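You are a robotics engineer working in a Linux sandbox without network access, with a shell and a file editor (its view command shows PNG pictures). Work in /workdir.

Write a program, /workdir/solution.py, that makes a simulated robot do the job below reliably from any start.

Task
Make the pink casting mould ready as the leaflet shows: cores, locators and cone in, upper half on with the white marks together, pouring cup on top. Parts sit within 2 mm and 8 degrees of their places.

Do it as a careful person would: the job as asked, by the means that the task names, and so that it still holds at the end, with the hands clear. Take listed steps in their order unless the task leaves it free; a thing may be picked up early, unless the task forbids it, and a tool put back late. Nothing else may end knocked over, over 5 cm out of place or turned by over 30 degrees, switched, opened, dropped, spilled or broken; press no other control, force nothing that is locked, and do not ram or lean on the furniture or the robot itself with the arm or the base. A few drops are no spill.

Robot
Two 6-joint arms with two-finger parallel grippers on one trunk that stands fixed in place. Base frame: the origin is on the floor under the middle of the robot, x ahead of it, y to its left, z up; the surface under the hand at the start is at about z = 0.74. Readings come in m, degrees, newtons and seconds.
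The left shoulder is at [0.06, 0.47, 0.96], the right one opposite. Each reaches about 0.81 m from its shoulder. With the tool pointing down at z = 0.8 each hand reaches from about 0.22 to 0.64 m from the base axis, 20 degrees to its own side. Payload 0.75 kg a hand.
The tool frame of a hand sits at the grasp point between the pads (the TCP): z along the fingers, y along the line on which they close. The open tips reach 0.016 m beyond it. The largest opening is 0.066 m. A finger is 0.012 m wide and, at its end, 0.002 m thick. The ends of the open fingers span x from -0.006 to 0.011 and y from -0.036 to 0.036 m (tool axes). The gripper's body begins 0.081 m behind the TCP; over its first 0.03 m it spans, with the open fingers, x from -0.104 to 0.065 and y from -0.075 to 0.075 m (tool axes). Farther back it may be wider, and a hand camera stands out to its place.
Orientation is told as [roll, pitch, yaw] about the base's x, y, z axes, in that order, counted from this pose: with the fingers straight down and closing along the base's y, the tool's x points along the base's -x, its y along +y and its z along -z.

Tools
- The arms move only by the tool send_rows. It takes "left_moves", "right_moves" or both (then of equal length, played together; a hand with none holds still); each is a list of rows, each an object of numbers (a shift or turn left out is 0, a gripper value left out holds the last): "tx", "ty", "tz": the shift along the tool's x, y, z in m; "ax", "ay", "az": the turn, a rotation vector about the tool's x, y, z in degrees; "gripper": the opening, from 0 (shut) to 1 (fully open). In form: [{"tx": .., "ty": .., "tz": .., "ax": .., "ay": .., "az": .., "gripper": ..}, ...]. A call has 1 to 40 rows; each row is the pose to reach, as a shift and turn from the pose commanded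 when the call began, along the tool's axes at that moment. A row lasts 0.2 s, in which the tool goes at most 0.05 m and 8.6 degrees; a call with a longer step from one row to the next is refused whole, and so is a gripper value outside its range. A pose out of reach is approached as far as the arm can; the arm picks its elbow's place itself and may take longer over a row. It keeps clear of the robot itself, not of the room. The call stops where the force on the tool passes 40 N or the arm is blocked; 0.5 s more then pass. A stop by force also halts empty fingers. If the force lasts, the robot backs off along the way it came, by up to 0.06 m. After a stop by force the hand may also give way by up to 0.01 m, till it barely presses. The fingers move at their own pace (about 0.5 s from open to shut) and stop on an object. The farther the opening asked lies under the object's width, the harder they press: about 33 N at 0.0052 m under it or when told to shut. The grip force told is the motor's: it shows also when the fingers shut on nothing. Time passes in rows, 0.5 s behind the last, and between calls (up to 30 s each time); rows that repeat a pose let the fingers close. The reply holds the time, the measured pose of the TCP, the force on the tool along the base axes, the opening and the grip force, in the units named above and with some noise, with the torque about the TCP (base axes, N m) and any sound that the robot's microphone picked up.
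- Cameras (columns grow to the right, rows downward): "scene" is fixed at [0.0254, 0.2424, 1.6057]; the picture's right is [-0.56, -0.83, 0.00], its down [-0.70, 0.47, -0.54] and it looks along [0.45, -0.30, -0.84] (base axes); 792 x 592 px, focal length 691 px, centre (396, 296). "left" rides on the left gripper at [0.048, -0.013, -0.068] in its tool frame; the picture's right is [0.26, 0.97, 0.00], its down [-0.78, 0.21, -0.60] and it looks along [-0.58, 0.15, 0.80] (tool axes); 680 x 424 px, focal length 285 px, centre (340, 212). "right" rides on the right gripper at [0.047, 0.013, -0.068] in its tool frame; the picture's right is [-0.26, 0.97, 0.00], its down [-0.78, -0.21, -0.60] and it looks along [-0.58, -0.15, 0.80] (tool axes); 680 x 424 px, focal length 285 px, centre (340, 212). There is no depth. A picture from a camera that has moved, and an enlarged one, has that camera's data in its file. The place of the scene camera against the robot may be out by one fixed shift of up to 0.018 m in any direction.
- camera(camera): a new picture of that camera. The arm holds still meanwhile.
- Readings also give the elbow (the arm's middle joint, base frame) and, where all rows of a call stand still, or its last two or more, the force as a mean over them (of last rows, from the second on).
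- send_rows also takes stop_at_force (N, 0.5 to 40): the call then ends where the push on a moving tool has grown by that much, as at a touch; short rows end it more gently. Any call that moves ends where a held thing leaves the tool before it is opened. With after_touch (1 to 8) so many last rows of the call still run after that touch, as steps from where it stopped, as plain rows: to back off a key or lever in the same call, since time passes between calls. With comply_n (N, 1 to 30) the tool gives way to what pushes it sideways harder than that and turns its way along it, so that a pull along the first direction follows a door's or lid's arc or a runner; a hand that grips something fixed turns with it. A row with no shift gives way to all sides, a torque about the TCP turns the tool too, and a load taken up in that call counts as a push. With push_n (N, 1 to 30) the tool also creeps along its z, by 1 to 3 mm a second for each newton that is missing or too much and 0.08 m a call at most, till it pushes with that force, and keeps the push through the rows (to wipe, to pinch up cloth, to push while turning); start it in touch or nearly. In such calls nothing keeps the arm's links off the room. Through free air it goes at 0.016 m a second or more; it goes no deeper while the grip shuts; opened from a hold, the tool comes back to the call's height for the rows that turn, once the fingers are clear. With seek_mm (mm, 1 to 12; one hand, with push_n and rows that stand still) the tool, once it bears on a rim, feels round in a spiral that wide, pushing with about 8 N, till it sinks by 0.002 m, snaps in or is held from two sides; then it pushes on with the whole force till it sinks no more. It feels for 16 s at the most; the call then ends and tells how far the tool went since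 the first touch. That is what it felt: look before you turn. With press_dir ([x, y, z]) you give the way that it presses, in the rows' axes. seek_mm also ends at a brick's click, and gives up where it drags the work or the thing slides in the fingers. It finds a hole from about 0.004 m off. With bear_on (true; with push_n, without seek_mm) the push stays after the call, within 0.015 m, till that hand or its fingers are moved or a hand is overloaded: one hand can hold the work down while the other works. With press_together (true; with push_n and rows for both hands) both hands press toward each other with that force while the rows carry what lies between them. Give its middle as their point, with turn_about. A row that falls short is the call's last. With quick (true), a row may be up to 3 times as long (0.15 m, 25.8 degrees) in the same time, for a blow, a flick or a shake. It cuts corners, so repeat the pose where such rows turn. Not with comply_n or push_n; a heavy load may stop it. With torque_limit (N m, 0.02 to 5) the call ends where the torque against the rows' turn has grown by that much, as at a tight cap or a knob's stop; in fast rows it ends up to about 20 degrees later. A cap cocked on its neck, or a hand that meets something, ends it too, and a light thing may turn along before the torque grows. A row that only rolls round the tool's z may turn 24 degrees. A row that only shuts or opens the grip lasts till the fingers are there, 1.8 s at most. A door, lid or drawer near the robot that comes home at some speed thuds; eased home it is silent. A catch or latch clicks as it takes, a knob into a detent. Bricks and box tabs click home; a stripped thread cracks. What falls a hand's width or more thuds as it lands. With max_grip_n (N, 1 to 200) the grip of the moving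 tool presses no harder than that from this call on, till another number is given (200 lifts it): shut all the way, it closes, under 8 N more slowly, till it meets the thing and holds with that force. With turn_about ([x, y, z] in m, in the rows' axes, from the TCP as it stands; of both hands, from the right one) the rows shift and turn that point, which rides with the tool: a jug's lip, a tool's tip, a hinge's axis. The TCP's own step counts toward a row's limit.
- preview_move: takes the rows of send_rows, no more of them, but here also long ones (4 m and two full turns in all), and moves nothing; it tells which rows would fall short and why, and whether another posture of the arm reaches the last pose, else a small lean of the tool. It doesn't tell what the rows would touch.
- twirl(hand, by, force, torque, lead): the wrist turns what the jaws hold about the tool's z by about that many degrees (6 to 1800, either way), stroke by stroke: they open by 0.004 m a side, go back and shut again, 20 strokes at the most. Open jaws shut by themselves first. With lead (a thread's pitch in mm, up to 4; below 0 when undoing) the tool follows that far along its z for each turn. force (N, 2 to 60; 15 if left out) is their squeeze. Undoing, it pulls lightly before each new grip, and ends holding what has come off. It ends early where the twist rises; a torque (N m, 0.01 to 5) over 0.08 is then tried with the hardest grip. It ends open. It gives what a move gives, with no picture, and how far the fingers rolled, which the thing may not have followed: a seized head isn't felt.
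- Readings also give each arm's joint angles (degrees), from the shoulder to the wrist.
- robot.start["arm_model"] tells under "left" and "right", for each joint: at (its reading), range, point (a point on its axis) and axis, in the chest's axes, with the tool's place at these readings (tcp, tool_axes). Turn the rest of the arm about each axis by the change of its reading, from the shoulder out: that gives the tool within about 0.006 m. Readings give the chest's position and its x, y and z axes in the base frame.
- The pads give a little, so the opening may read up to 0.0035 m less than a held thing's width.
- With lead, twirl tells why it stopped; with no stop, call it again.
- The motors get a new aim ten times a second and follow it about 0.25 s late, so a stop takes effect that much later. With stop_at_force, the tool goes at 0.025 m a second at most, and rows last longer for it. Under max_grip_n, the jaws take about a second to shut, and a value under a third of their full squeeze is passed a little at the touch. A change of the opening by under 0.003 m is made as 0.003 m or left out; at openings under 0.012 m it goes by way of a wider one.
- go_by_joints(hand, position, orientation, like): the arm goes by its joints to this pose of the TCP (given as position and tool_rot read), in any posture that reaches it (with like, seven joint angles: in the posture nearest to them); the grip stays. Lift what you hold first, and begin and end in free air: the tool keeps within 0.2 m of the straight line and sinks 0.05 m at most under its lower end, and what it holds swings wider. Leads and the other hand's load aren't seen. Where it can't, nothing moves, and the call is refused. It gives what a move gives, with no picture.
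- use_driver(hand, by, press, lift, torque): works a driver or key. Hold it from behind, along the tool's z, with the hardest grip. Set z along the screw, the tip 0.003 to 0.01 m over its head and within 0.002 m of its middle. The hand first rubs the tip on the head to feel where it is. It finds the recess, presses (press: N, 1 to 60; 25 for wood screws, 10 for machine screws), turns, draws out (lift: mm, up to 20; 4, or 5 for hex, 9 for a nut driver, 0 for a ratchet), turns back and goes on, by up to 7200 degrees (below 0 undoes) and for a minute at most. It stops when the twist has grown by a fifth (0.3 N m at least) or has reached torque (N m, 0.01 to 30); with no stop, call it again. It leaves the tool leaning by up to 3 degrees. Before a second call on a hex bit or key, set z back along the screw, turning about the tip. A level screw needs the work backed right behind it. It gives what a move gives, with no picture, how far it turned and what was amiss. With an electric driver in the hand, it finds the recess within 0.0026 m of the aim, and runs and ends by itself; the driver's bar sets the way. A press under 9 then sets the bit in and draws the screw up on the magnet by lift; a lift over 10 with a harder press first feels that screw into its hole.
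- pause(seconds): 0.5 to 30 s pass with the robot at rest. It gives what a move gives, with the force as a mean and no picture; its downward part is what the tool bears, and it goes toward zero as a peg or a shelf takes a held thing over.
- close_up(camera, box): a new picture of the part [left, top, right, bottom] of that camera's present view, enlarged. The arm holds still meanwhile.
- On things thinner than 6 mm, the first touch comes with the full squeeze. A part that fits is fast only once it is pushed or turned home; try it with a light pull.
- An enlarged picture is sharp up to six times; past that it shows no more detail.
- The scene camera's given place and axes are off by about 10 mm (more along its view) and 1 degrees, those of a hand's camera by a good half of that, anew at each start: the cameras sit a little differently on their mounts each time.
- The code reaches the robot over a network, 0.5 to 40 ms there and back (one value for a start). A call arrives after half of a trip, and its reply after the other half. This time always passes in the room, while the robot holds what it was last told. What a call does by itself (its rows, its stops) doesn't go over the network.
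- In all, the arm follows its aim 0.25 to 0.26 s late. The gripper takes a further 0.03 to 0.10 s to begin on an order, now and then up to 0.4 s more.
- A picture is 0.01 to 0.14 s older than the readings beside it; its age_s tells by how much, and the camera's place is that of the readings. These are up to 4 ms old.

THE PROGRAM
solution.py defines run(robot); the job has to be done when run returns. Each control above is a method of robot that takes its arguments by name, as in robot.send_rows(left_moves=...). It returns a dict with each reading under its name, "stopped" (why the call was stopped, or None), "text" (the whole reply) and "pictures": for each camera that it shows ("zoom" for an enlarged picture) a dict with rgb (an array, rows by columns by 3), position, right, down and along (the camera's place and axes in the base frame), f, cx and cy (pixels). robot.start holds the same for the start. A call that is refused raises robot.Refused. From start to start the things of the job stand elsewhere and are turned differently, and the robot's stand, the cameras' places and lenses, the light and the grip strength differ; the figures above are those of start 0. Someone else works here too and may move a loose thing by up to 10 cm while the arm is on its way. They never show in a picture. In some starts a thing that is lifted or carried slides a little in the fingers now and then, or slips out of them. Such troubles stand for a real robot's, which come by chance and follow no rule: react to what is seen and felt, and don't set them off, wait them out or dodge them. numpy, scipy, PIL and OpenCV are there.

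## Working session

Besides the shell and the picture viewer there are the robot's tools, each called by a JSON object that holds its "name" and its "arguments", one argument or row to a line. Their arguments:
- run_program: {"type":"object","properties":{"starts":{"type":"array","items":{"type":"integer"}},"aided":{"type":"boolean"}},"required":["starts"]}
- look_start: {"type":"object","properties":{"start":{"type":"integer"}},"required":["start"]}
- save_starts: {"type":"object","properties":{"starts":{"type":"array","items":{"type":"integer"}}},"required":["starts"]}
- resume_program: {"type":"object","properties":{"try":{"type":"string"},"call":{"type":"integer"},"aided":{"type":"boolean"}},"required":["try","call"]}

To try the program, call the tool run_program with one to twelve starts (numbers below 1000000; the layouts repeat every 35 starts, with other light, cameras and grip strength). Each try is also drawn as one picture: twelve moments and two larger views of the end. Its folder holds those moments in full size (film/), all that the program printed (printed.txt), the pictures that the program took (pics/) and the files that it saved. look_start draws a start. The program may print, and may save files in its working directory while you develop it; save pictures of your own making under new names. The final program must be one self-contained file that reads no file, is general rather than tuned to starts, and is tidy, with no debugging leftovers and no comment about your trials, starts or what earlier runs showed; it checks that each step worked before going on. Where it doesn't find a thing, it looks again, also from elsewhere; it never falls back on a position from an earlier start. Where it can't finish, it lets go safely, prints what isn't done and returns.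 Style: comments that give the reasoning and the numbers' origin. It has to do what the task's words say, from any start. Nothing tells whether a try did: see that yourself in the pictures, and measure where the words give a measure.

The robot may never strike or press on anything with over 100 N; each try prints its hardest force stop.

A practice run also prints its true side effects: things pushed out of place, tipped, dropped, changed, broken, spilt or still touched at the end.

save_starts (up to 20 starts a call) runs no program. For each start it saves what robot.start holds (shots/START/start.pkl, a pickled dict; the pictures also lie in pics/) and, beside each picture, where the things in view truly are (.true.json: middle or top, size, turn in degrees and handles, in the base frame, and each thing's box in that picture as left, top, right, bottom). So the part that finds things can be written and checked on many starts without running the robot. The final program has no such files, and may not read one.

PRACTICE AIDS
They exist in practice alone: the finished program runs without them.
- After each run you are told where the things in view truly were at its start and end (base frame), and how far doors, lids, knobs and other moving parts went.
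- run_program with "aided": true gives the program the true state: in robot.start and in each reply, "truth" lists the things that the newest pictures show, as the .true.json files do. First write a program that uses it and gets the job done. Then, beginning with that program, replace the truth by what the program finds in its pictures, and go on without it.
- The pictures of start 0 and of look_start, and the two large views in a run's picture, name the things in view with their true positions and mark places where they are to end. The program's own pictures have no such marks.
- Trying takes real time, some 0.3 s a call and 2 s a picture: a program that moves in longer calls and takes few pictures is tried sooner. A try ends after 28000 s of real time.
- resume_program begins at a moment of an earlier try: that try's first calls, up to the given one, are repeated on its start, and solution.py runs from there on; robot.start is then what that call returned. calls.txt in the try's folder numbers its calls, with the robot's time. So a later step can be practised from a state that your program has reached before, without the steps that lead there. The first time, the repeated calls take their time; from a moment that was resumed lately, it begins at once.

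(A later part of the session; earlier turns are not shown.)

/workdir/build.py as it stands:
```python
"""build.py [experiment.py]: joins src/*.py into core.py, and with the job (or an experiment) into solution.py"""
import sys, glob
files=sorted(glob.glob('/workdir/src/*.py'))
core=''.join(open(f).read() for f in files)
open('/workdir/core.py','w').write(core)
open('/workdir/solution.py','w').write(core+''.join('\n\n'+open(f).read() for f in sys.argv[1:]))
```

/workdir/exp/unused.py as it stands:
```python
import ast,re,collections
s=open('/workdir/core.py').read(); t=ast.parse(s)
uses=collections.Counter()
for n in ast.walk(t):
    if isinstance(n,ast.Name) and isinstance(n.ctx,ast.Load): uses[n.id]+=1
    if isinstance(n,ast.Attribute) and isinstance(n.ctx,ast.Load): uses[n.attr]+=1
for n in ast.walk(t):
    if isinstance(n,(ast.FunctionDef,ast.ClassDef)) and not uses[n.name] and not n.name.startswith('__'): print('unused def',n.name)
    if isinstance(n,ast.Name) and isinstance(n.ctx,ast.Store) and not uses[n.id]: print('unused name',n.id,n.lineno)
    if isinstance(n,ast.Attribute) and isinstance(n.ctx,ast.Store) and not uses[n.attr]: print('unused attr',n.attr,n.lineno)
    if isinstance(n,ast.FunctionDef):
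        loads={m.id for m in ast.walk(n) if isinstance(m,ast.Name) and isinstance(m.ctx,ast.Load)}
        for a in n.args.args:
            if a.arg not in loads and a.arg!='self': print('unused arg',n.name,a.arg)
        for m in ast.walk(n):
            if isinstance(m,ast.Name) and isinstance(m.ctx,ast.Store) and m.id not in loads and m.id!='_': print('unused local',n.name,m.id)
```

```bash
cd /workdir && cat src/c_wparts.py src/e_space.py
```

```text
# ---------------------------------------------------------------------------
# Recognising a part from close by
# ---------------------------------------------------------------------------

UNSEEN, WOOD, PINK, BRASS, DARK, GREY, WHITE, OTHER = range(8)
# Log brightness, log red over green and log green over blue of the bench's wood.
USUAL_WOOD = np.array([4.75, 0.18, 0.35])


def colours(view):
    """The colour class of each pixel, taken relative to the wood, which cancels a colour cast."""
    rgb = blurred(view.rgb.astype(np.float32), 0.8)
    red, green, blue = np.moveaxis(np.log(rgb + 6), -1, 0)
    tones = np.dstack([green, red - green, green - blue])
    woody = (abs(tones - USUAL_WOOD) < [0.8, 0.1, 0.15]).all(-1) & (view.free > 0)
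    wood = np.median(tones[woody], 0) if woody.mean() > 0.03 else USUAL_WOOD
    light, redder, yellower = np.moveaxis(tones - wood, -1, 0)
    neutral = (abs(redder + 0.13) < 0.13) & (abs(yellower + 0.3) < 0.18)
    classes = {UNSEEN: view.free == 0, PINK: pinkness(rgb) > 0,
               BRASS: (yellower > 0.25) & (redder > -0.12), DARK: light < -1.2 + 0.5 * neutral,
               GREY: neutral & (light < 0), WHITE: neutral,
               WOOD: (abs(redder) < 0.11) & (abs(yellower) < 0.25)}
    return np.select(list(classes.values()), list(classes), OTHER).astype(np.uint8)


def shrunk(mask, pixels):
    return cv2.distanceTransform(mask.astype(np.uint8), cv2.DIST_L2, 5) > pixels


def grown(mask, pixels):
    return ~shrunk(~mask, pixels)


def opened(mask, pixels):
    """The mask without what is thinner than twice that."""
    return grown(shrunk(mask, pixels), pixels)


class Patch:
    """The patch of brass, steel or black nearest to a point; its area is 0 if there is none."""

    def __init__(self, view, point):
        labels, scale, self.view, self.area = colours(view), view.scale(point), view, 0.0
        pixel, nearest = view.pixels(point), 22 * scale
        near = view.cover(point[None], 44 * scale) > 0
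        for family in ([BRASS], [DARK, GREY, WHITE]):
            mask = opened(np.isin(labels, family) & near, 1.2 * scale).astype(np.uint8)
            count, numbers, stats, middles = cv2.connectedComponentsWithStats(mask)
            for number in range(1, count):
                area = stats[number, cv2.CC_STAT_AREA] / scale**2
                distance = length(middles[number] - pixel) - 0.25 * np.sqrt(area) * scale
                if area > 35 and distance < nearest:
                    nearest, self.area, self.mask = distance, area, numbers == number
                    self.sight = view, view.rays(middles[number])
        if self.area:
            self.shares = np.bincount(labels[self.mask], minlength=8) / self.mask.sum()

    def kinds(self):
        """What it may be. The limits are wide, as polished sides take on the wood's colour."""
        dark = self.shares[DARK]
        if self.shares[BRASS]:
            return [DROP]
        fitting = {LOCATOR: self.area < 450 and dark > 0.15, ROUND: self.area < 450 and dark < 0.5,
                   CONE: 150 < self.area < 900 and dark < 0.5, CUP: self.area > 600}
        return [kind for kind in fitting if fitting[kind]]

    def share_inside(self, kind, frame):
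        corners = carry(frame, kind.solid.corners)
        return self.view.cover(corners, self.view.scale(origin(frame)))[self.mask].mean()


def meeting_point(sights, point):
    """Where these (view, ray) pairs meet; along a single ray it stays near the point."""
    across = [np.eye(3) - np.outer(ray, ray) for _, ray in sights]
    pull = sum(part @ (view.eye - point) for part, (view, _) in zip(across, sights))
    return point + np.linalg.solve(sum(across) + 0.01 * np.eye(3), pull)


def guesses(kind, sights, point, floors):
    """Frames for each way in which such a part may stand, lean or lie, its top in these sights.

    Where they meet tells its height only to 20 mm or so, as each view shows another side of it.
    So it is also tried at the heights at which it would rest on these floors.
    """
    for tip, spin in [*kind.rests, (35, 0)]:
        yaws = np.arange(0, 180 if kind.two_ended and tip == 90 else 360, 22.5)
        for yaw in yaws if tip % 180 or kind.keyed else [0.0]:
            frame = kind.resting(np.zeros(3), yaw, tip, spin)
            corners = carry(frame, kind.solid.corners)
            top = corners[corners[:, Z] > (0 if kind is DROP else 0.55) * corners[:, Z].max() - 1]
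            top = (top.min(0) + top.max(0)) / 2
            yield shift_to(point - top) @ frame
            for floor in floors:
                seen = [view.on_plane(view.pixels(view.eye + 100 * ray), floor + top[Z])
                        for view, ray in sights]
                yield shift_to(np.mean(seen, 0) - top) @ frame


def recognise(patches, point, ground):
    """The kind, frame and score of the part that explains these patches best."""
    views, sights = [patch.view for patch in patches], [patch.sight for patch in patches]
    point = meeting_point(sights, point)
    floors = np.unique(ground.at(point + 8 * level(np.arange(0, 360, 90.0))).clip(max=MOULD_TOP))

    def fit(kind, frame, *search):
        frame, score = fit_solid(kind.solid, frame, views, *search)
        score *= np.mean([patch.share_inside(kind, frame) for patch in patches])
        # Leaning on something is rarer than resting, which decides between like outlines.
        return kind, frame, score * (1 if kind.rest_of(frame) is not None else 0.9)

    def merit(found):
        """A cone on its tip has the outline of an upright one that floats 10 mm over the ground."""
        kind, frame, score = found
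        afloat = abs(ground.clearance(frame, kind.solid.corners))
        return score * np.interp(afloat, [2, 12], [1, 0.8])

    best = []
    for kind in {kind for patch in patches for kind in patch.kinds()}:
        wide = 5 if kind is CUP else 2.5
        fits = [fit(kind, frame, np.diag([wide, wide, wide, 6, 6, 6]), 2)
                for frame in guesses(kind, sights, point, floors)]
        for _, frame, _ in sorted(fits, key=merit)[-6:]:
            best.append(fit(kind, frame, np.diag([1, 1, 1, 5, 5, 5.0]), 6, 0.6))
    return max(best, key=merit, default=(None, None, 0.0))


def spread_of(sideways, height, tilt, turn=0.0):
    """A freedom for fit_solid along and about the base's axes."""
    sizes = np.array([sideways, sideways, height, tilt, tilt, turn], float)
    return np.diag(sizes)[sizes > 0]


def turned_to_mark(views, frame):
    """The upper half's frame turned so that its x points at the white mark; None if not seen."""
    flat = flat_grid(90, 0.5)
    band = (length(flat) > 72) & (length(flat) < MOULD_RADIUS - 1.5)
    for view in views:
        image, shown = from_above(view, frame @ shift(z=MOULD_THICKNESS), 90, 0.5)
        green = image[..., 1].astype(float)
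        if not (band & shown).any():
            continue
        bright = green > 1.3 * np.median(green[band & shown])
        white = band & shown & bright & (pinkness(image) < -0.1)
        # The mark is a triangle of 100 mm2, that is 400 of these cells. As a finger may hide some
        # of it, a triangle of points is turned till most of them lie on white and few on pink.
        if 150 < white.sum() < 700:
            turns = heading(np.median(flat[white], 0)) + np.arange(-8, 8, 0.1)
            shares = np.array([(a, b, 12 - a - b) for a in range(13) for b in range(13 - a)])
            points = carry(about(Z, turns), (shares + 1 / 3) / 13 @ WHITE_MARK)
            votes = (2 * white - band * shown).astype(np.float32)
            scores = sample(votes, (points[..., :2] + 90) / 0.5).mean(1)
            if scores.max() > 0.4:
                return frame @ about(Z, turns[scores > scores.max() - 0.03].mean())
    return None


def neck_pixel(view):
    """The steel ring on the upper half's neck, which shows as a hole of 1500 mm2 in the pink."""
    pink = (pinkness(blurred(view.rgb, 1)) > 0).astype(np.uint8)
    outlines, family = cv2.findContours(pink, cv2.RETR_CCOMP, cv2.CHAIN_APPROX_NONE)
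    for number, outline in enumerate(outlines):
        if family[0, number, 3] >= 0 and len(outline) > 20:
            flat = view.on_plane(outline[:, 0], MOULD_TOP + 30)[:, :2].astype(np.float32)
            area, radius = cv2.contourArea(flat), cv2.minEnclosingCircle(flat)[1]
            if 950 < area < 2300 and area > 0.65 * np.pi * radius**2:
                return outline[:, 0].mean(0)
    return None


def fit_aslant(solid, point, height, tilt, views):
    """The frame and score of a solid whose axis has this height at the point.

    It is tried upright, and leaning to all sides by the tilt and by twice that.
    """
    turns = [np.eye(4)] + [about(Z, yaw) @ about(Y, tip) @ about(Z, -yaw)
                           for yaw, tip in zip(*grid(np.arange(0, 360, 45.0), [tilt, 2 * tilt]))]
    fits = [fit_solid(solid, shift_to(point) @ turn @ shift(z=-height), views,
                      spread_of(2, 2, tilt / 3.5), 3) for turn in turns]
    frame, _ = max(fits, key=lambda fit: fit[1])
    return fit_solid(solid, frame, views, spread_of(1, 1.5, tilt / 7), 5, 0.6)


# ---------------------------------------------------------------------------
# The bench, mapped from above in cells of 2 mm
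# ---------------------------------------------------------------------------

MAP_CORNER = np.array([0.0, -800.0])
MAP_POINTS = np.dstack([*np.meshgrid(np.arange(0, 1000, 2.0), np.arange(-800, 800, 2.0)),
                        np.zeros((800, 500))])
BOARD_CORNERS = np.array([[-120, -335, 0], [120, -335, 0], [120, 335, 0], [-120, 335, 0.0]])
# The wooden ring for the cup, in the board's frame.
CUP_RING = np.array([70, 280, 14]) + 21 * level(np.arange(0, 360, 20.0))
CLOTH_TOP, LEAFLET_TOP = 800.0, 1000.0


def cells_of(points):
    return ((np.asarray(points)[..., :2] - MAP_CORNER) / 2).round().astype(np.int32)


def cells_near(point, radius):
    return length((MAP_POINTS - point)[..., :2]) < radius


def mapped(view, image, height):
    """The picture laid out on the map at this height; zero beyond 50 degrees from plumb."""
    pixels = view.pixels(MAP_POINTS + [0, 0, height]).astype(np.float32)
    laid = cv2.remap(image, pixels, None, cv2.INTER_NEAREST)
    laid[~cells_near(view.eye, 1.2 * (view.eye[Z] - height))] = 0
    return laid


def small(mask, area):
    """The patches of a map's mask that are under so many square millimetres."""
    _, numbers, stats, _ = cv2.connectedComponentsWithStats(mask.astype(np.uint8))
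    return mask & (4 * stats[:, cv2.CC_STAT_AREA] < area)[numbers]


class HeightMap:
    """How high things stand."""

    def __init__(self, heights):
        self.heights = np.array(heights, np.float32)

    def add(self, corners, margin=0.0):
        """Raise the ground under the hull of these points to the highest of them."""
        mask = np.zeros(self.heights.shape, np.uint8)
        hull = cv2.convexHull(cells_of(corners))
        cv2.fillConvexPoly(mask, hull, 1)
        if margin >= 2:
            cv2.polylines(mask, [hull], True, 1, int(margin))
        np.maximum(self.heights, np.float32(corners[:, Z].max()), out=self.heights, where=mask > 0)

    def at(self, points):
        cells = cells_of(points).clip(0, [499, 799])
        return self.heights[cells[..., 1], cells[..., 0]]

    def clearance(self, hands, points):
        """For each pose of the hand, how far its lowest point stays above what is under it."""
        placed = carry(hands, points)
        return (placed[..., Z] - self.at(placed)).min(-1)


def find_board(views):
    """The frame of the board, which lies square on the bench, from the edges that lie in wood."""
    edges, counts = np.zeros((2, 800, 500), np.float32)
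    for view in views:
        wood = shrunk(mapped(view, colours(view), BOARD_TOP) == WOOD, 2.5)
        shades = np.log(mapped(view, blurred(view.rgb, 0.8), BOARD_TOP).astype(np.float32) + 20)
        along_y, along_x = ((slope**2).sum(-1) for slope in np.gradient(shades, axis=(0, 1)))
        edges += wood * (along_x - along_y) / (blurred(along_x + along_y, 2.5) + 0.03**2)
        counts += wood
    template = np.zeros((336, 121), np.float32)
    template[:, [0, -1]], template[[0, -1]] = 1, -1
    scores = cv2.matchTemplate(edges / (counts + 1), template, cv2.TM_CCORR)
    column, row = cv2.minMaxLoc(scores)[3]
    return shift_to(MAP_POINTS[row, column] - BOARD_CORNERS[0] + [0, 0, BOARD_TOP])


class Bench:
    """What the wide pictures have shown: bare wood, things in the way, and likely parts."""

    def __init__(self):
        self.board = None
        self.wood, self.bare = np.zeros((2, 800, 500), bool)
        self.cloth_votes, self.part_votes = np.zeros((2, 800, 500), np.float32)
        self.upper_half_at = None
        # Till it is mapped, all is taken to be as high as the cup, with the leaflet at the back.
        self.fixed = self.with_robot(np.where(MAP_POINTS[..., X] > 690, LEAFLET_TOP, CLOTH_TOP))

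    @staticmethod
    def with_robot(heights):
        """The plate that carries the arms ends at x = 185 and z = 815; the arms shun it too."""
        return np.where(MAP_POINTS[..., X] < 200, np.maximum(heights, 830), heights)

    def take_in(self, views, halves):
        """Update the map from views with the known parts masked, and the known halves' frames."""
        odd, pink, seen = np.zeros((3, 800, 500), np.float32)
        mark = np.vstack([WHITE_MARK + [0, 0, MOULD_THICKNESS], WHITE_MARK + [12, 0, 0]])
        for view in views:
            labels = colours(view)
            on_table = mapped(view, labels, 746)
            self.wood |= on_table == WOOD
            self.cloth_votes += 2.0 * np.isin(on_table, (BRASS, OTHER)) - (on_table != UNSEEN)
            # For a part that lies on it, a half with its white mark is just more ground.
            for half in halves:
                on_half = view.cover(carry(half, DISC.corners), 1) > 0
                on_mark = view.cover(carry(half, mark), 2 * view.scale(origin(half))) > 0
                labels[on_half & (labels == PINK) | on_mark & (labels != UNSEEN)] = WOOD
            laid = mapped(view, labels, 762)
            # Paper and cloth are pale and large; a cone's top is 700 mm2 and the cup 3000 at most.
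            pale = small(np.isin(laid, (WHITE, PINK, BRASS)), 1500) & (laid != PINK)
            patches = small(opened(pale | np.isin(laid, (DARK, GREY, OTHER)), 1.25), 5000)
            shown = shrunk(laid != UNSEEN, 3.5)
            odd += patches & shown
            pink += (laid == PINK) & shown
            seen += shown
        self.note_halves(halves, pink / (seen + 0.5))
        self.bare = self.wood & ~small(self.wood, 50000)
        if self.board is None:
            self.board = find_board(views)
        self.fixed = self.with_robot(self.standing())
        amid_wood = ((blurred(self.bare.astype(np.float32), 15) - 0.35) / 0.35).clip(0, 1)
        # Marks on the robot or the leaflet are no parts, and nothing is fetched from 800 mm away.
        in_reach = np.min([length(MAP_POINTS + [0, 0, MOULD_TOP] - shoulder)
                           for shoulder in SHOULDERS.values()], 0) < 800
        possible = amid_wood * (in_reach & (self.fixed <= CLOTH_TOP))
        self.part_votes = blurred(odd, 1.5) / (blurred(seen, 1.5) + 1) * possible

    def note_halves(self, halves, pink):
        """Find the upper half roughly. What is under the halves counts as wood."""
        disc = cv2.resize(DISC_PICTURE, (101, 101), interpolation=cv2.INTER_AREA)
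        _, share, _, (column, row) = cv2.minMaxLoc(cv2.filter2D(pink, -1, disc / disc.sum()))
        self.upper_half_at = MAP_POINTS[row, column] + [0, 0, MOULD_TOP] if share > 0.35 else None
        for middle in (*map(origin, halves), self.upper_half_at):
            if middle is not None:
                self.wood |= cells_near(middle, MOULD_RADIUS + 6)

    def standing(self):
        """Heights of the board and of all that is wider than the cup and never showed wood."""
        x, y, _ = np.moveaxis(MAP_POINTS - origin(self.board), -1, 0)
        things = grown(shrunk(~self.bare, 18), 20) & ~self.bare & (x > x[self.bare].min() + 15)
        # The rim of a cloth may lack votes, but nothing tall is that thin.
        no_cloth = things & (blurred(self.cloth_votes, 8) <= 0) & (x > 125)
        tall = grown(shrunk(no_cloth, 9), 14) & things
        # Behind the board stands the leaflet, which leans back by 30 degrees; then comes a bin.
        foot = cv2.erode(np.where(tall, x, 999).min(1, keepdims=True), np.ones((25, 1)))
        leaflet = (TABLE_TOP + 4 + 1.8 * (x - foot)).clip(max=LEAFLET_TOP)
        slope = np.where(y < 260, leaflet, LEAFLET_TOP)
        ground = HeightMap(np.select([tall, things], [slope, CLOTH_TOP], TABLE_TOP))
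        ground.add(carry(self.board, BOARD_CORNERS), 2)
        ground.add(carry(self.board, CUP_RING), 3)
        return ground.heights

    def likely_parts(self, least):
        """Points with at least these votes for a part, the best first."""
        votes, points = self.part_votes.copy(), []
        while votes.max() > least and len(points) < 30:
            points.append(MAP_POINTS[np.unravel_index(votes.argmax(), votes.shape)] + [0, 0, 762])
            votes[cells_near(points[-1], 17)] = 0
        return points

    def in_ring(self, point):
        return length((point - carry(self.board, CUP_RING).mean(0))[:2]) < 15

    def dismiss(self, point, radius):
        self.part_votes[cells_near(point, radius)] = 0

    def free_spots(self, ground, kind):
        """Points to set a part down on: flat, bare as far as the fingers reach, and well apart."""
        spots = []
        for height in (BOARD_TOP, TABLE_TOP):
            room = shrunk(self.bare & (ground.heights == height), max(34, kind.radius + 4) / 2)
            for point in MAP_POINTS[::5, ::5][room[::5, ::5]] + [0, 0, height]:
                near = abs(point[Y]) < 330 + kind.radius and point[X] < 600
                if near and all(length(point - spot) > 65 for spot in spots):
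                    spots.append(point)
        return np.array(spots).reshape(-1, 3)


# ---------------------------------------------------------------------------
# Keeping the hand clear
# ---------------------------------------------------------------------------


def hand_points(gap):
    """Points on the fingers, the camera and the gripper's body, in the hand's frame."""
    points = []
    for side in (-1, 1):
        for back in (1e-3, 5, 10, 16, 24, 34, 46, 60, 78):
            ring = finger(side, gap, back)[0]
            points += [ring, (ring + np.roll(ring, 1, 0)) / 2]
    # The robot's description gives the body's extent; the camera is a 36 mm cube at its place.
    points.append(np.stack(grid(np.linspace(-45, 62, 6), np.linspace(-75, 75, 9), [-97]), -1))
    points.append(np.stack(grid([30, 45, 60], np.linspace(-32, 32, 5), [-78]), -1))
    points.append(np.stack(grid([-107, -85, -65], [-30, -10, 10, 30], [-110, -135]), -1))
    points.append(np.stack(grid([62], [-30, 0, 30], [-127, -160]), -1))
    return np.concatenate(points)


def strain(angles, slack=0.0):
    """A cost that grows as a posture nears a joint's limit; infinite within `slack` of it."""
    room = np.minimum(angles - LOWEST_ANGLES, HIGHEST_ANGLES - angles)
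    cost = (((15 - room).clip(0) / 15)**2).sum(-1)
    return np.where((room > slack).all(-1), cost, np.inf)


def travel(arm, hand, ground, gap=None, held=None):
    """Go to a pose by the joints, which avoids the wrist's singularity, lifted where needed."""
    goal = arm.angles_for(hand)
    points = np.concatenate([hand_points(arm.gap), hand_points(arm.gap if gap is None else gap)])
    if held is not None:
        points = np.concatenate([points, held.skin])
    # On its way the hand strays sideways by up to 5 mm, and sags by up to half of the 18 mm kept.
    strays = np.r_[np.eye(3), -np.eye(3)] * [5, 5, 0]
    points = np.concatenate([points + stray for stray in strays])
    step = step_between(arm.hand, hand)
    count = int(max(length(step[:3]) / 8, abs(goal - arm.angles).max() / 2)) + 2
    hands = arm.calibration.hand(arm.side, np.linspace(arm.angles, goal, count))
    # A ramp of 8 mm a step on both sides of each lift keeps the way smooth.
    apart = abs(np.arange(count) - np.arange(count)[:, None])
    lifts = (18 - ground.clearance(hands, points) - 8 * (apart - 1).clip(0)).max(1)
    lifted = shift(z=np.where(lifts > 2, lifts, 0)) @ hands
    kept = np.r_[np.arange(1, count - 1)[::3 if held is None else 2], count - 1]
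    rise = arm.straight(hands[0], lifted[0], 30) if lifts[0] > 2 else []
    descent = arm.straight(lifted[-1], hand, 20) if lifts[-1] > 2 else []
    arm.follow(np.array([*rise, *arm.angles_for(lifted[kept]), *descent]), gap)
    # Friction explains a degree at most. More means that the robot has altered the command.
    if abs(arm.angles - goal).max() > 2.5:
        arm.restate_aim()


def viewpoints(arm, target, distance, ground):
    """Poses that show the target just ahead of the fingertips: hands, sight lines and costs."""
    yaws, pitches = grid(np.arange(0, 360, 15.0), np.arange(-30, 61, 10.0))
    hands = hand_frame(np.zeros(3), yaws, pitches)
    sights = hands[:, :3, :3] @ unit([8, 0, 0] - origin(arm.mount))
    hands = shift_to(target - distance * sights - hands[:, :3, :3] @ origin(arm.mount)) @ hands
    angles = arm.angles_for(hands)
    costs = strain(angles) + abs(angles - arm.angles).max(1) / 200
    room = np.min([ground.clearance(shift(x, y) @ hands, hand_points(WIDEST_GAP))
                   for x, y in ((8, 0), (-8, 0), (0, 8), (0, -8))], 0)
    # Nearer than 230 mm to its shoulder's axis the hand may meet the arm's own base.
    fingers_and_wrist = carry(hands, np.array([[0, 0, 0], [0, 0, -WRIST_TO_TCP]]))
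    out = length((fingers_and_wrist - SHOULDERS[arm.side])[..., :2]).min(1)
    return hands, sights, np.where((room > 12) & (out > 230), costs, np.inf)
```

```bash
cd /workdir && cat src/f_plan.py
```

```text
# ---------------------------------------------------------------------------
# Planning. A part goes from one pose to another if one arm can hold it in the
# same way at both. Where it can't go straight to its seat (it lies on its side,
# or only the other arm reaches the seat), it is set down and taken anew.
# ---------------------------------------------------------------------------

REGRASP_COST = 6.0


class Holds:
    """The ways to hold a kind of part: hand frames in the part's frame."""

    def __init__(self, kind):
        yaws, pitches = grid(np.arange(0, 360, 10.0), np.arange(-180, 180, 5.0))
        hands = hand_frame([0, 0, kind.grip_height], yaws, pitches)
        self.costs = np.zeros(len(hands))
        if kind is UPPER:
            # The camera sees the white mark between the fingers up to 40 degrees to either side.
            self.costs = np.select([abs(pitches) > 40, abs(wrapped(yaws)) > 30], [np.inf, 1.5])
        # Holds of a round part that differ only in yaw are the same hold.
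        self.groups = np.arange(len(hands)) if kind.keyed else np.arange(len(hands)) % 72
        self.on_tip = np.zeros(len(hands), bool)
        if kind is DROP:
            # Its facets lie flat on the pads at 10 and 30 degrees; beyond, a pad meets the tip.
            askew = abs(wrapped(2 * yaws)) / 2
            self.on_tip = askew > 30
            self.costs = np.select([self.on_tip, askew % 20 == 0], [2.0, 0.4], askew / 100)
            # Taken by its two ends it can be rolled to a side on which it is easier to take.
            sides, rolls = grid([-90.0, 90.0], np.arange(0, 360, 10.0))
            ends = shift(-1.5, 0, 11) @ about(Z, rolls) @ about(X, sides)
            hands = np.concatenate([hands, ends])
            self.costs = np.r_[self.costs, np.zeros(len(ends))]
            self.on_tip = np.r_[self.on_tip, np.zeros(len(ends), bool)]
            self.groups = np.arange(len(hands))
        gripped = kind.solid.corners[kind.solid.corners[:, Z] > 30 * (kind is UPPER) - 1]
        across = carry(inverse(hands), gripped)[..., Y]
        self.widths = np.ptp(across, axis=1)
        # The tips reach 2.5 mm past the part's axis, so that the pads bear on it, not their ends.
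        self.hands = hands @ shift(0, (across.max(1) + across.min(1)) / 2, 2.5)


HOLDS = {kind: Holds(kind) for kind in LEAFLET_ORDER}


def opening_for(width):
    """5.5 mm a side is well over the hand's miss, and still fits between the seated parts."""
    return np.minimum(width + 11, WIDEST_GAP)


def pose_costs(arm, hands, gap, ground, slack):
    """How awkward these poses of the hand are; infinite where out of reach or too near a thing."""
    tilts = 180 - lean(hands)
    costs = strain(arm.angles_for(hands), slack) + (tilts / 35)**2 + (hands[:, Z, Y] / 0.2)**2
    good = np.flatnonzero(np.isfinite(costs))
    costs[good] += strain(arm.angles_for(shift(z=35) @ hands[good]), min(slack, 0)) / 4
    points = hand_points(gap)
    tips = points[:, Z] > -20
    for chunk in np.array_split(good, len(good) // 2000 + 1):
        placed = carry(hands[chunk], points)
        room = placed[..., Z] - ground.at(placed)
        body = room[:, ~tips].min(1, initial=99)
        blocked = (room[:, tips].min(1, initial=99) < slack / 2 - 1.5) | (body < 3 + slack)
        costs[chunk] += np.where(blocked, np.inf, ((22 - body).clip(0) / 10)**2)
    return costs


def overload(arm, kind, hands):
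    """A cost for a heavy part far out: at about 11 N m the shoulder holds it but can't lift it."""
    if not kind.mass:
        return 0.0
    torque = gravity_torques(arm.side, arm.angles_for(hands), kind.mass)[..., 1]
    return ((torque - 10.3).clip(0) / 0.5)**2


def graded_costs(arm, hands, widths, ground, slack):
    """The pose costs for hands that are each opened for a grip of its own width."""
    costs, gaps = np.zeros(len(hands)), 2 * np.round(opening_for(widths) / 2)
    for gap in np.unique(gaps):
        costs[gaps == gap] = pose_costs(arm, hands[gaps == gap], gap, ground, slack)
    return costs


def hold_costs(arm, kind, frames, ground):
    """The cost of each hold at each of these poses of the part."""
    holds = HOLDS[kind]
    up = frames[:, Z, :3]
    # Leaning more, the gripper's body or the lower finger would touch the bench.
    usable = ((up @ holds.hands[:, :3, Z].T < -np.cos(np.radians(53))) & np.isfinite(holds.costs)
              & (abs(up @ holds.hands[:, :3, Y].T) < np.sin(np.radians(22))))
    # A pad can take a drop core's tip only if that points well up from the table.
    usable &= ~holds.on_tip | (up[:, [X]] < -0.3) | (abs(up[:, [Z]]) > 0.9)
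    which, how = np.nonzero(usable)
    costs = np.full(usable.shape, np.inf, np.float32)
    # 3 mm and degrees are kept in hand, as the part will not sit quite as planned.
    hands = frames[which] @ holds.hands[how]
    costs[which, how] = (graded_costs(arm, hands, holds.widths[how], ground, 3)
                         + overload(arm, kind, hands))
    return costs + holds.costs


def by_group(kind, costs):
    return costs if kind.keyed else costs.reshape(len(costs), -1, 72).min(1)


def variants(kind, frame):
    """The frames that describe the same pose; a round part is spun so that its y is level."""
    if not kind.keyed:
        frame = frame @ about(Z, heading(-frame[Z, :3]))
    return np.array([frame, kind.flipped(frame)] if kind.two_ended else [frame])


def wariness(hands, tried):
    """A cost for poses of the hand that are like those of grips that have come to nothing."""
    costs = np.zeros(hands.shape[:-2])
    for hand in tried:
        # Scaled so that a turn of 20 degrees counts as much as a shift of 25 mm.
        costs += 2 * np.exp(-(((hands - hand) * [2, 2, 2, 0.04])**2).sum((-1, -2)))
    return costs


def plan_transfer(arms, kind, frame, seats, spots, ground, tried):
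    """The first step of the cheapest way to one of the seats, or None.

    Gives the arm, the hand's pose, the grip's width, the part's frame as it is meant to be held,
    the poses at which to put it (the seats first) and the cost that is left from each.
    """
    starts = variants(kind, frame)
    hands = starts[:, None] @ HOLDS[kind].hands
    # An overload counts more where the part has to be lifted.
    takes = [hold_costs(arm, kind, starts, ground) + wariness(hands, tried)
             + 3 * overload(arm, kind, hands) for arm in arms]
    targets, left = np.array(seats), np.zeros(len(seats))
    puts = [by_group(kind, hold_costs(arm, kind, targets, ground)) for arm in arms]

    def onward():
        return [(put + left[:, None]).min(0) for put in puts]

    def totals():
        return np.array([take + rest[HOLDS[kind].groups] for take, rest in zip(takes, onward())])

    # Ways with a stop are only worked out while they might be cheaper than the best so far.
    for number, (tip, spin) in enumerate(kind.rests):
        if totals().min() < REGRASP_COST * (2.5 if number else 1) or tip == 180 or not len(spots):
            break
        yaws = np.arange(0, 360, 30.0) if tip or kind.keyed else np.zeros(1)
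        spot, yaw = grid(np.arange(len(spots)), yaws)
        stages = kind.resting(spots[spot], yaw, tip, spin)
        puts = [np.vstack([put, by_group(kind, hold_costs(arm, kind, stages, ground))])
                for arm, put in zip(arms, puts)]
        targets, left = np.concatenate([targets, stages]), np.r_[left, np.full(len(stages), np.inf)]
        for _ in range(3):
            via = np.min([(put + rest).min(1) for put, rest in zip(puts, onward())], 0)
            left = np.minimum(left, via + REGRASP_COST)
    costs = totals()
    if not np.isfinite(costs.min()):
        return None
    arm, start, hold = np.unravel_index(costs.argmin(), costs.shape)
    return arms[arm], hands[start, hold], HOLDS[kind].widths[hold], starts[start], targets, left


def plan_pinch(arms, kind, frame, ground, tried):
    """A hold, square or not, on a part that no proper one reaches: arm, hand and width, or None.

    It serves to bring the part nearer. At need it uses up the margins for ground and joints.
    """
    point = carry(frame, np.array([kind.middle if kind.two_ended else [0, 0, kind.grip_height]]))[0]
    yaws, pitches, rolls, aside, up = np.random.default_rng(len(tried)).uniform(-1, 1, (5, 60000))
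    # Cubed, most of the rolls and shifts are slight; the largest still leave a pad on the part.
    hands = (shift(z=3 * abs(up**3)) @ hand_frame(point, 180 * yaws, 60 * pitches)
             @ about(X, 22 * rolls**3) @ shift(4 * aside**3))
    closing = hands[:, :3, Y]
    across = kind.solid.corners @ (closing @ frame[:3, :3]).T
    across += ((origin(frame) - origin(hands)) * closing).sum(1)
    widths = np.ptp(across, axis=0)
    hands = hands @ shift(0, (across.max(0) + across.min(0)) / 2, 2.5)
    extra = 4 * (abs(closing @ frame[:3, Z]) + up**6 + aside**6) + wariness(hands, tried)
    for slack in (2, -1, -4):
        costs = np.array([graded_costs(arm, hands, widths, ground, slack) + extra for arm in arms])
        costs[:, widths > WIDEST_GAP - 5] = np.inf
        arm, best = np.unravel_index(costs.argmin(), costs.shape)
        if np.isfinite(costs[arm, best]):
            return arms[arm], hands[best], widths[best]
    return None


def put_costs(arm, hands, ground, slack=0):
    """The pose costs for a hand that puts a part down; it may lean up to 58 degrees for that."""
    usable = (lean(hands) > 122 + slack) & (abs(hands[:, Z, Y]) < np.sin(np.radians(28 - slack)))
    costs = np.full(len(hands), np.inf)
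    costs[usable] = pose_costs(arm, hands[usable], opening_for(arm.gap), ground, slack)
    return costs + abs(arm.angles_for(hands) - arm.angles).max(1, initial=0) / 400


def plan_put(arm, kind, held, targets, left, ground):
    """The best target for the part as it truly sits in the hand: its number and pose, or None."""
    spins = about(Z, np.zeros(1) if kind.keyed else np.arange(0, 360, 5.0))
    which, spin = grid(np.flatnonzero(np.isfinite(left)), np.arange(len(spins)))
    frames = targets[which] @ spins[spin]
    hands = frames @ inverse(held)
    costs = put_costs(arm, hands, ground) + overload(arm, kind, hands) + left[which]
    if not np.isfinite(costs).any():
        return None
    return which[costs.argmin()], frames[costs.argmin()]
```

```bash
cd /workdir && python build.py && awk 'length>100' solution.py | wc -l && ./py exp/unused.py; wc -l solution.py; grep -n -i -E "trial|start [0-9]|starts|earlier run|debug|open\(|pickle|truth" solution.py; md5sum solution.py; cp solution.py old/solution_clean_031.py
```

```text
0
unused def run
unused name _ 484
unused name _ 669
unused name _ 492
unused name _ 533
unused name _ 598
unused name _ 635
unused name _ 868
unused name _ 923
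unused name _ 1110
unused name _ 1245
unused name _ 1245
unused name _ 1609
unused name _ 1734
unused name _ 1735
unused name _ 1963
unused name _ 1995
unused name _ 2023
unused name _ 2187
unused name _ 2308
unused name _ 2351
unused name _ 2377
unused name _ 596
unused name _ 596
unused name _ 616
unused name _ 670
unused name _ 670
unused name _ 811
unused name _ 811
unused name _ 1210
unused name _ 1343
unused name _ 1343
unused name _ 1351
unused name _ 499
unused name _ 763
unused name _ 309
unused name _ 764
unused name _ 2003
unused name _ 1996
2396 solution.py
490:        starts = np.arange(len(tables)) * 41
494:            places = (steps @ slopes.T + 20.5).clip(0, 40).astype(int) + starts
1585:    starts = variants(kind, frame)
1586:    hands = starts[:, None] @ HOLDS[kind].hands
1588:    takes = [hold_costs(arm, kind, starts, ground) + wariness(hands, tried)
1616:    return arms[arm], hands[start, hold], HOLDS[kind].widths[hold], starts[start], targets, left
4dd824b6ebb8c24b69f0fd9606872ce7  solution.py
```

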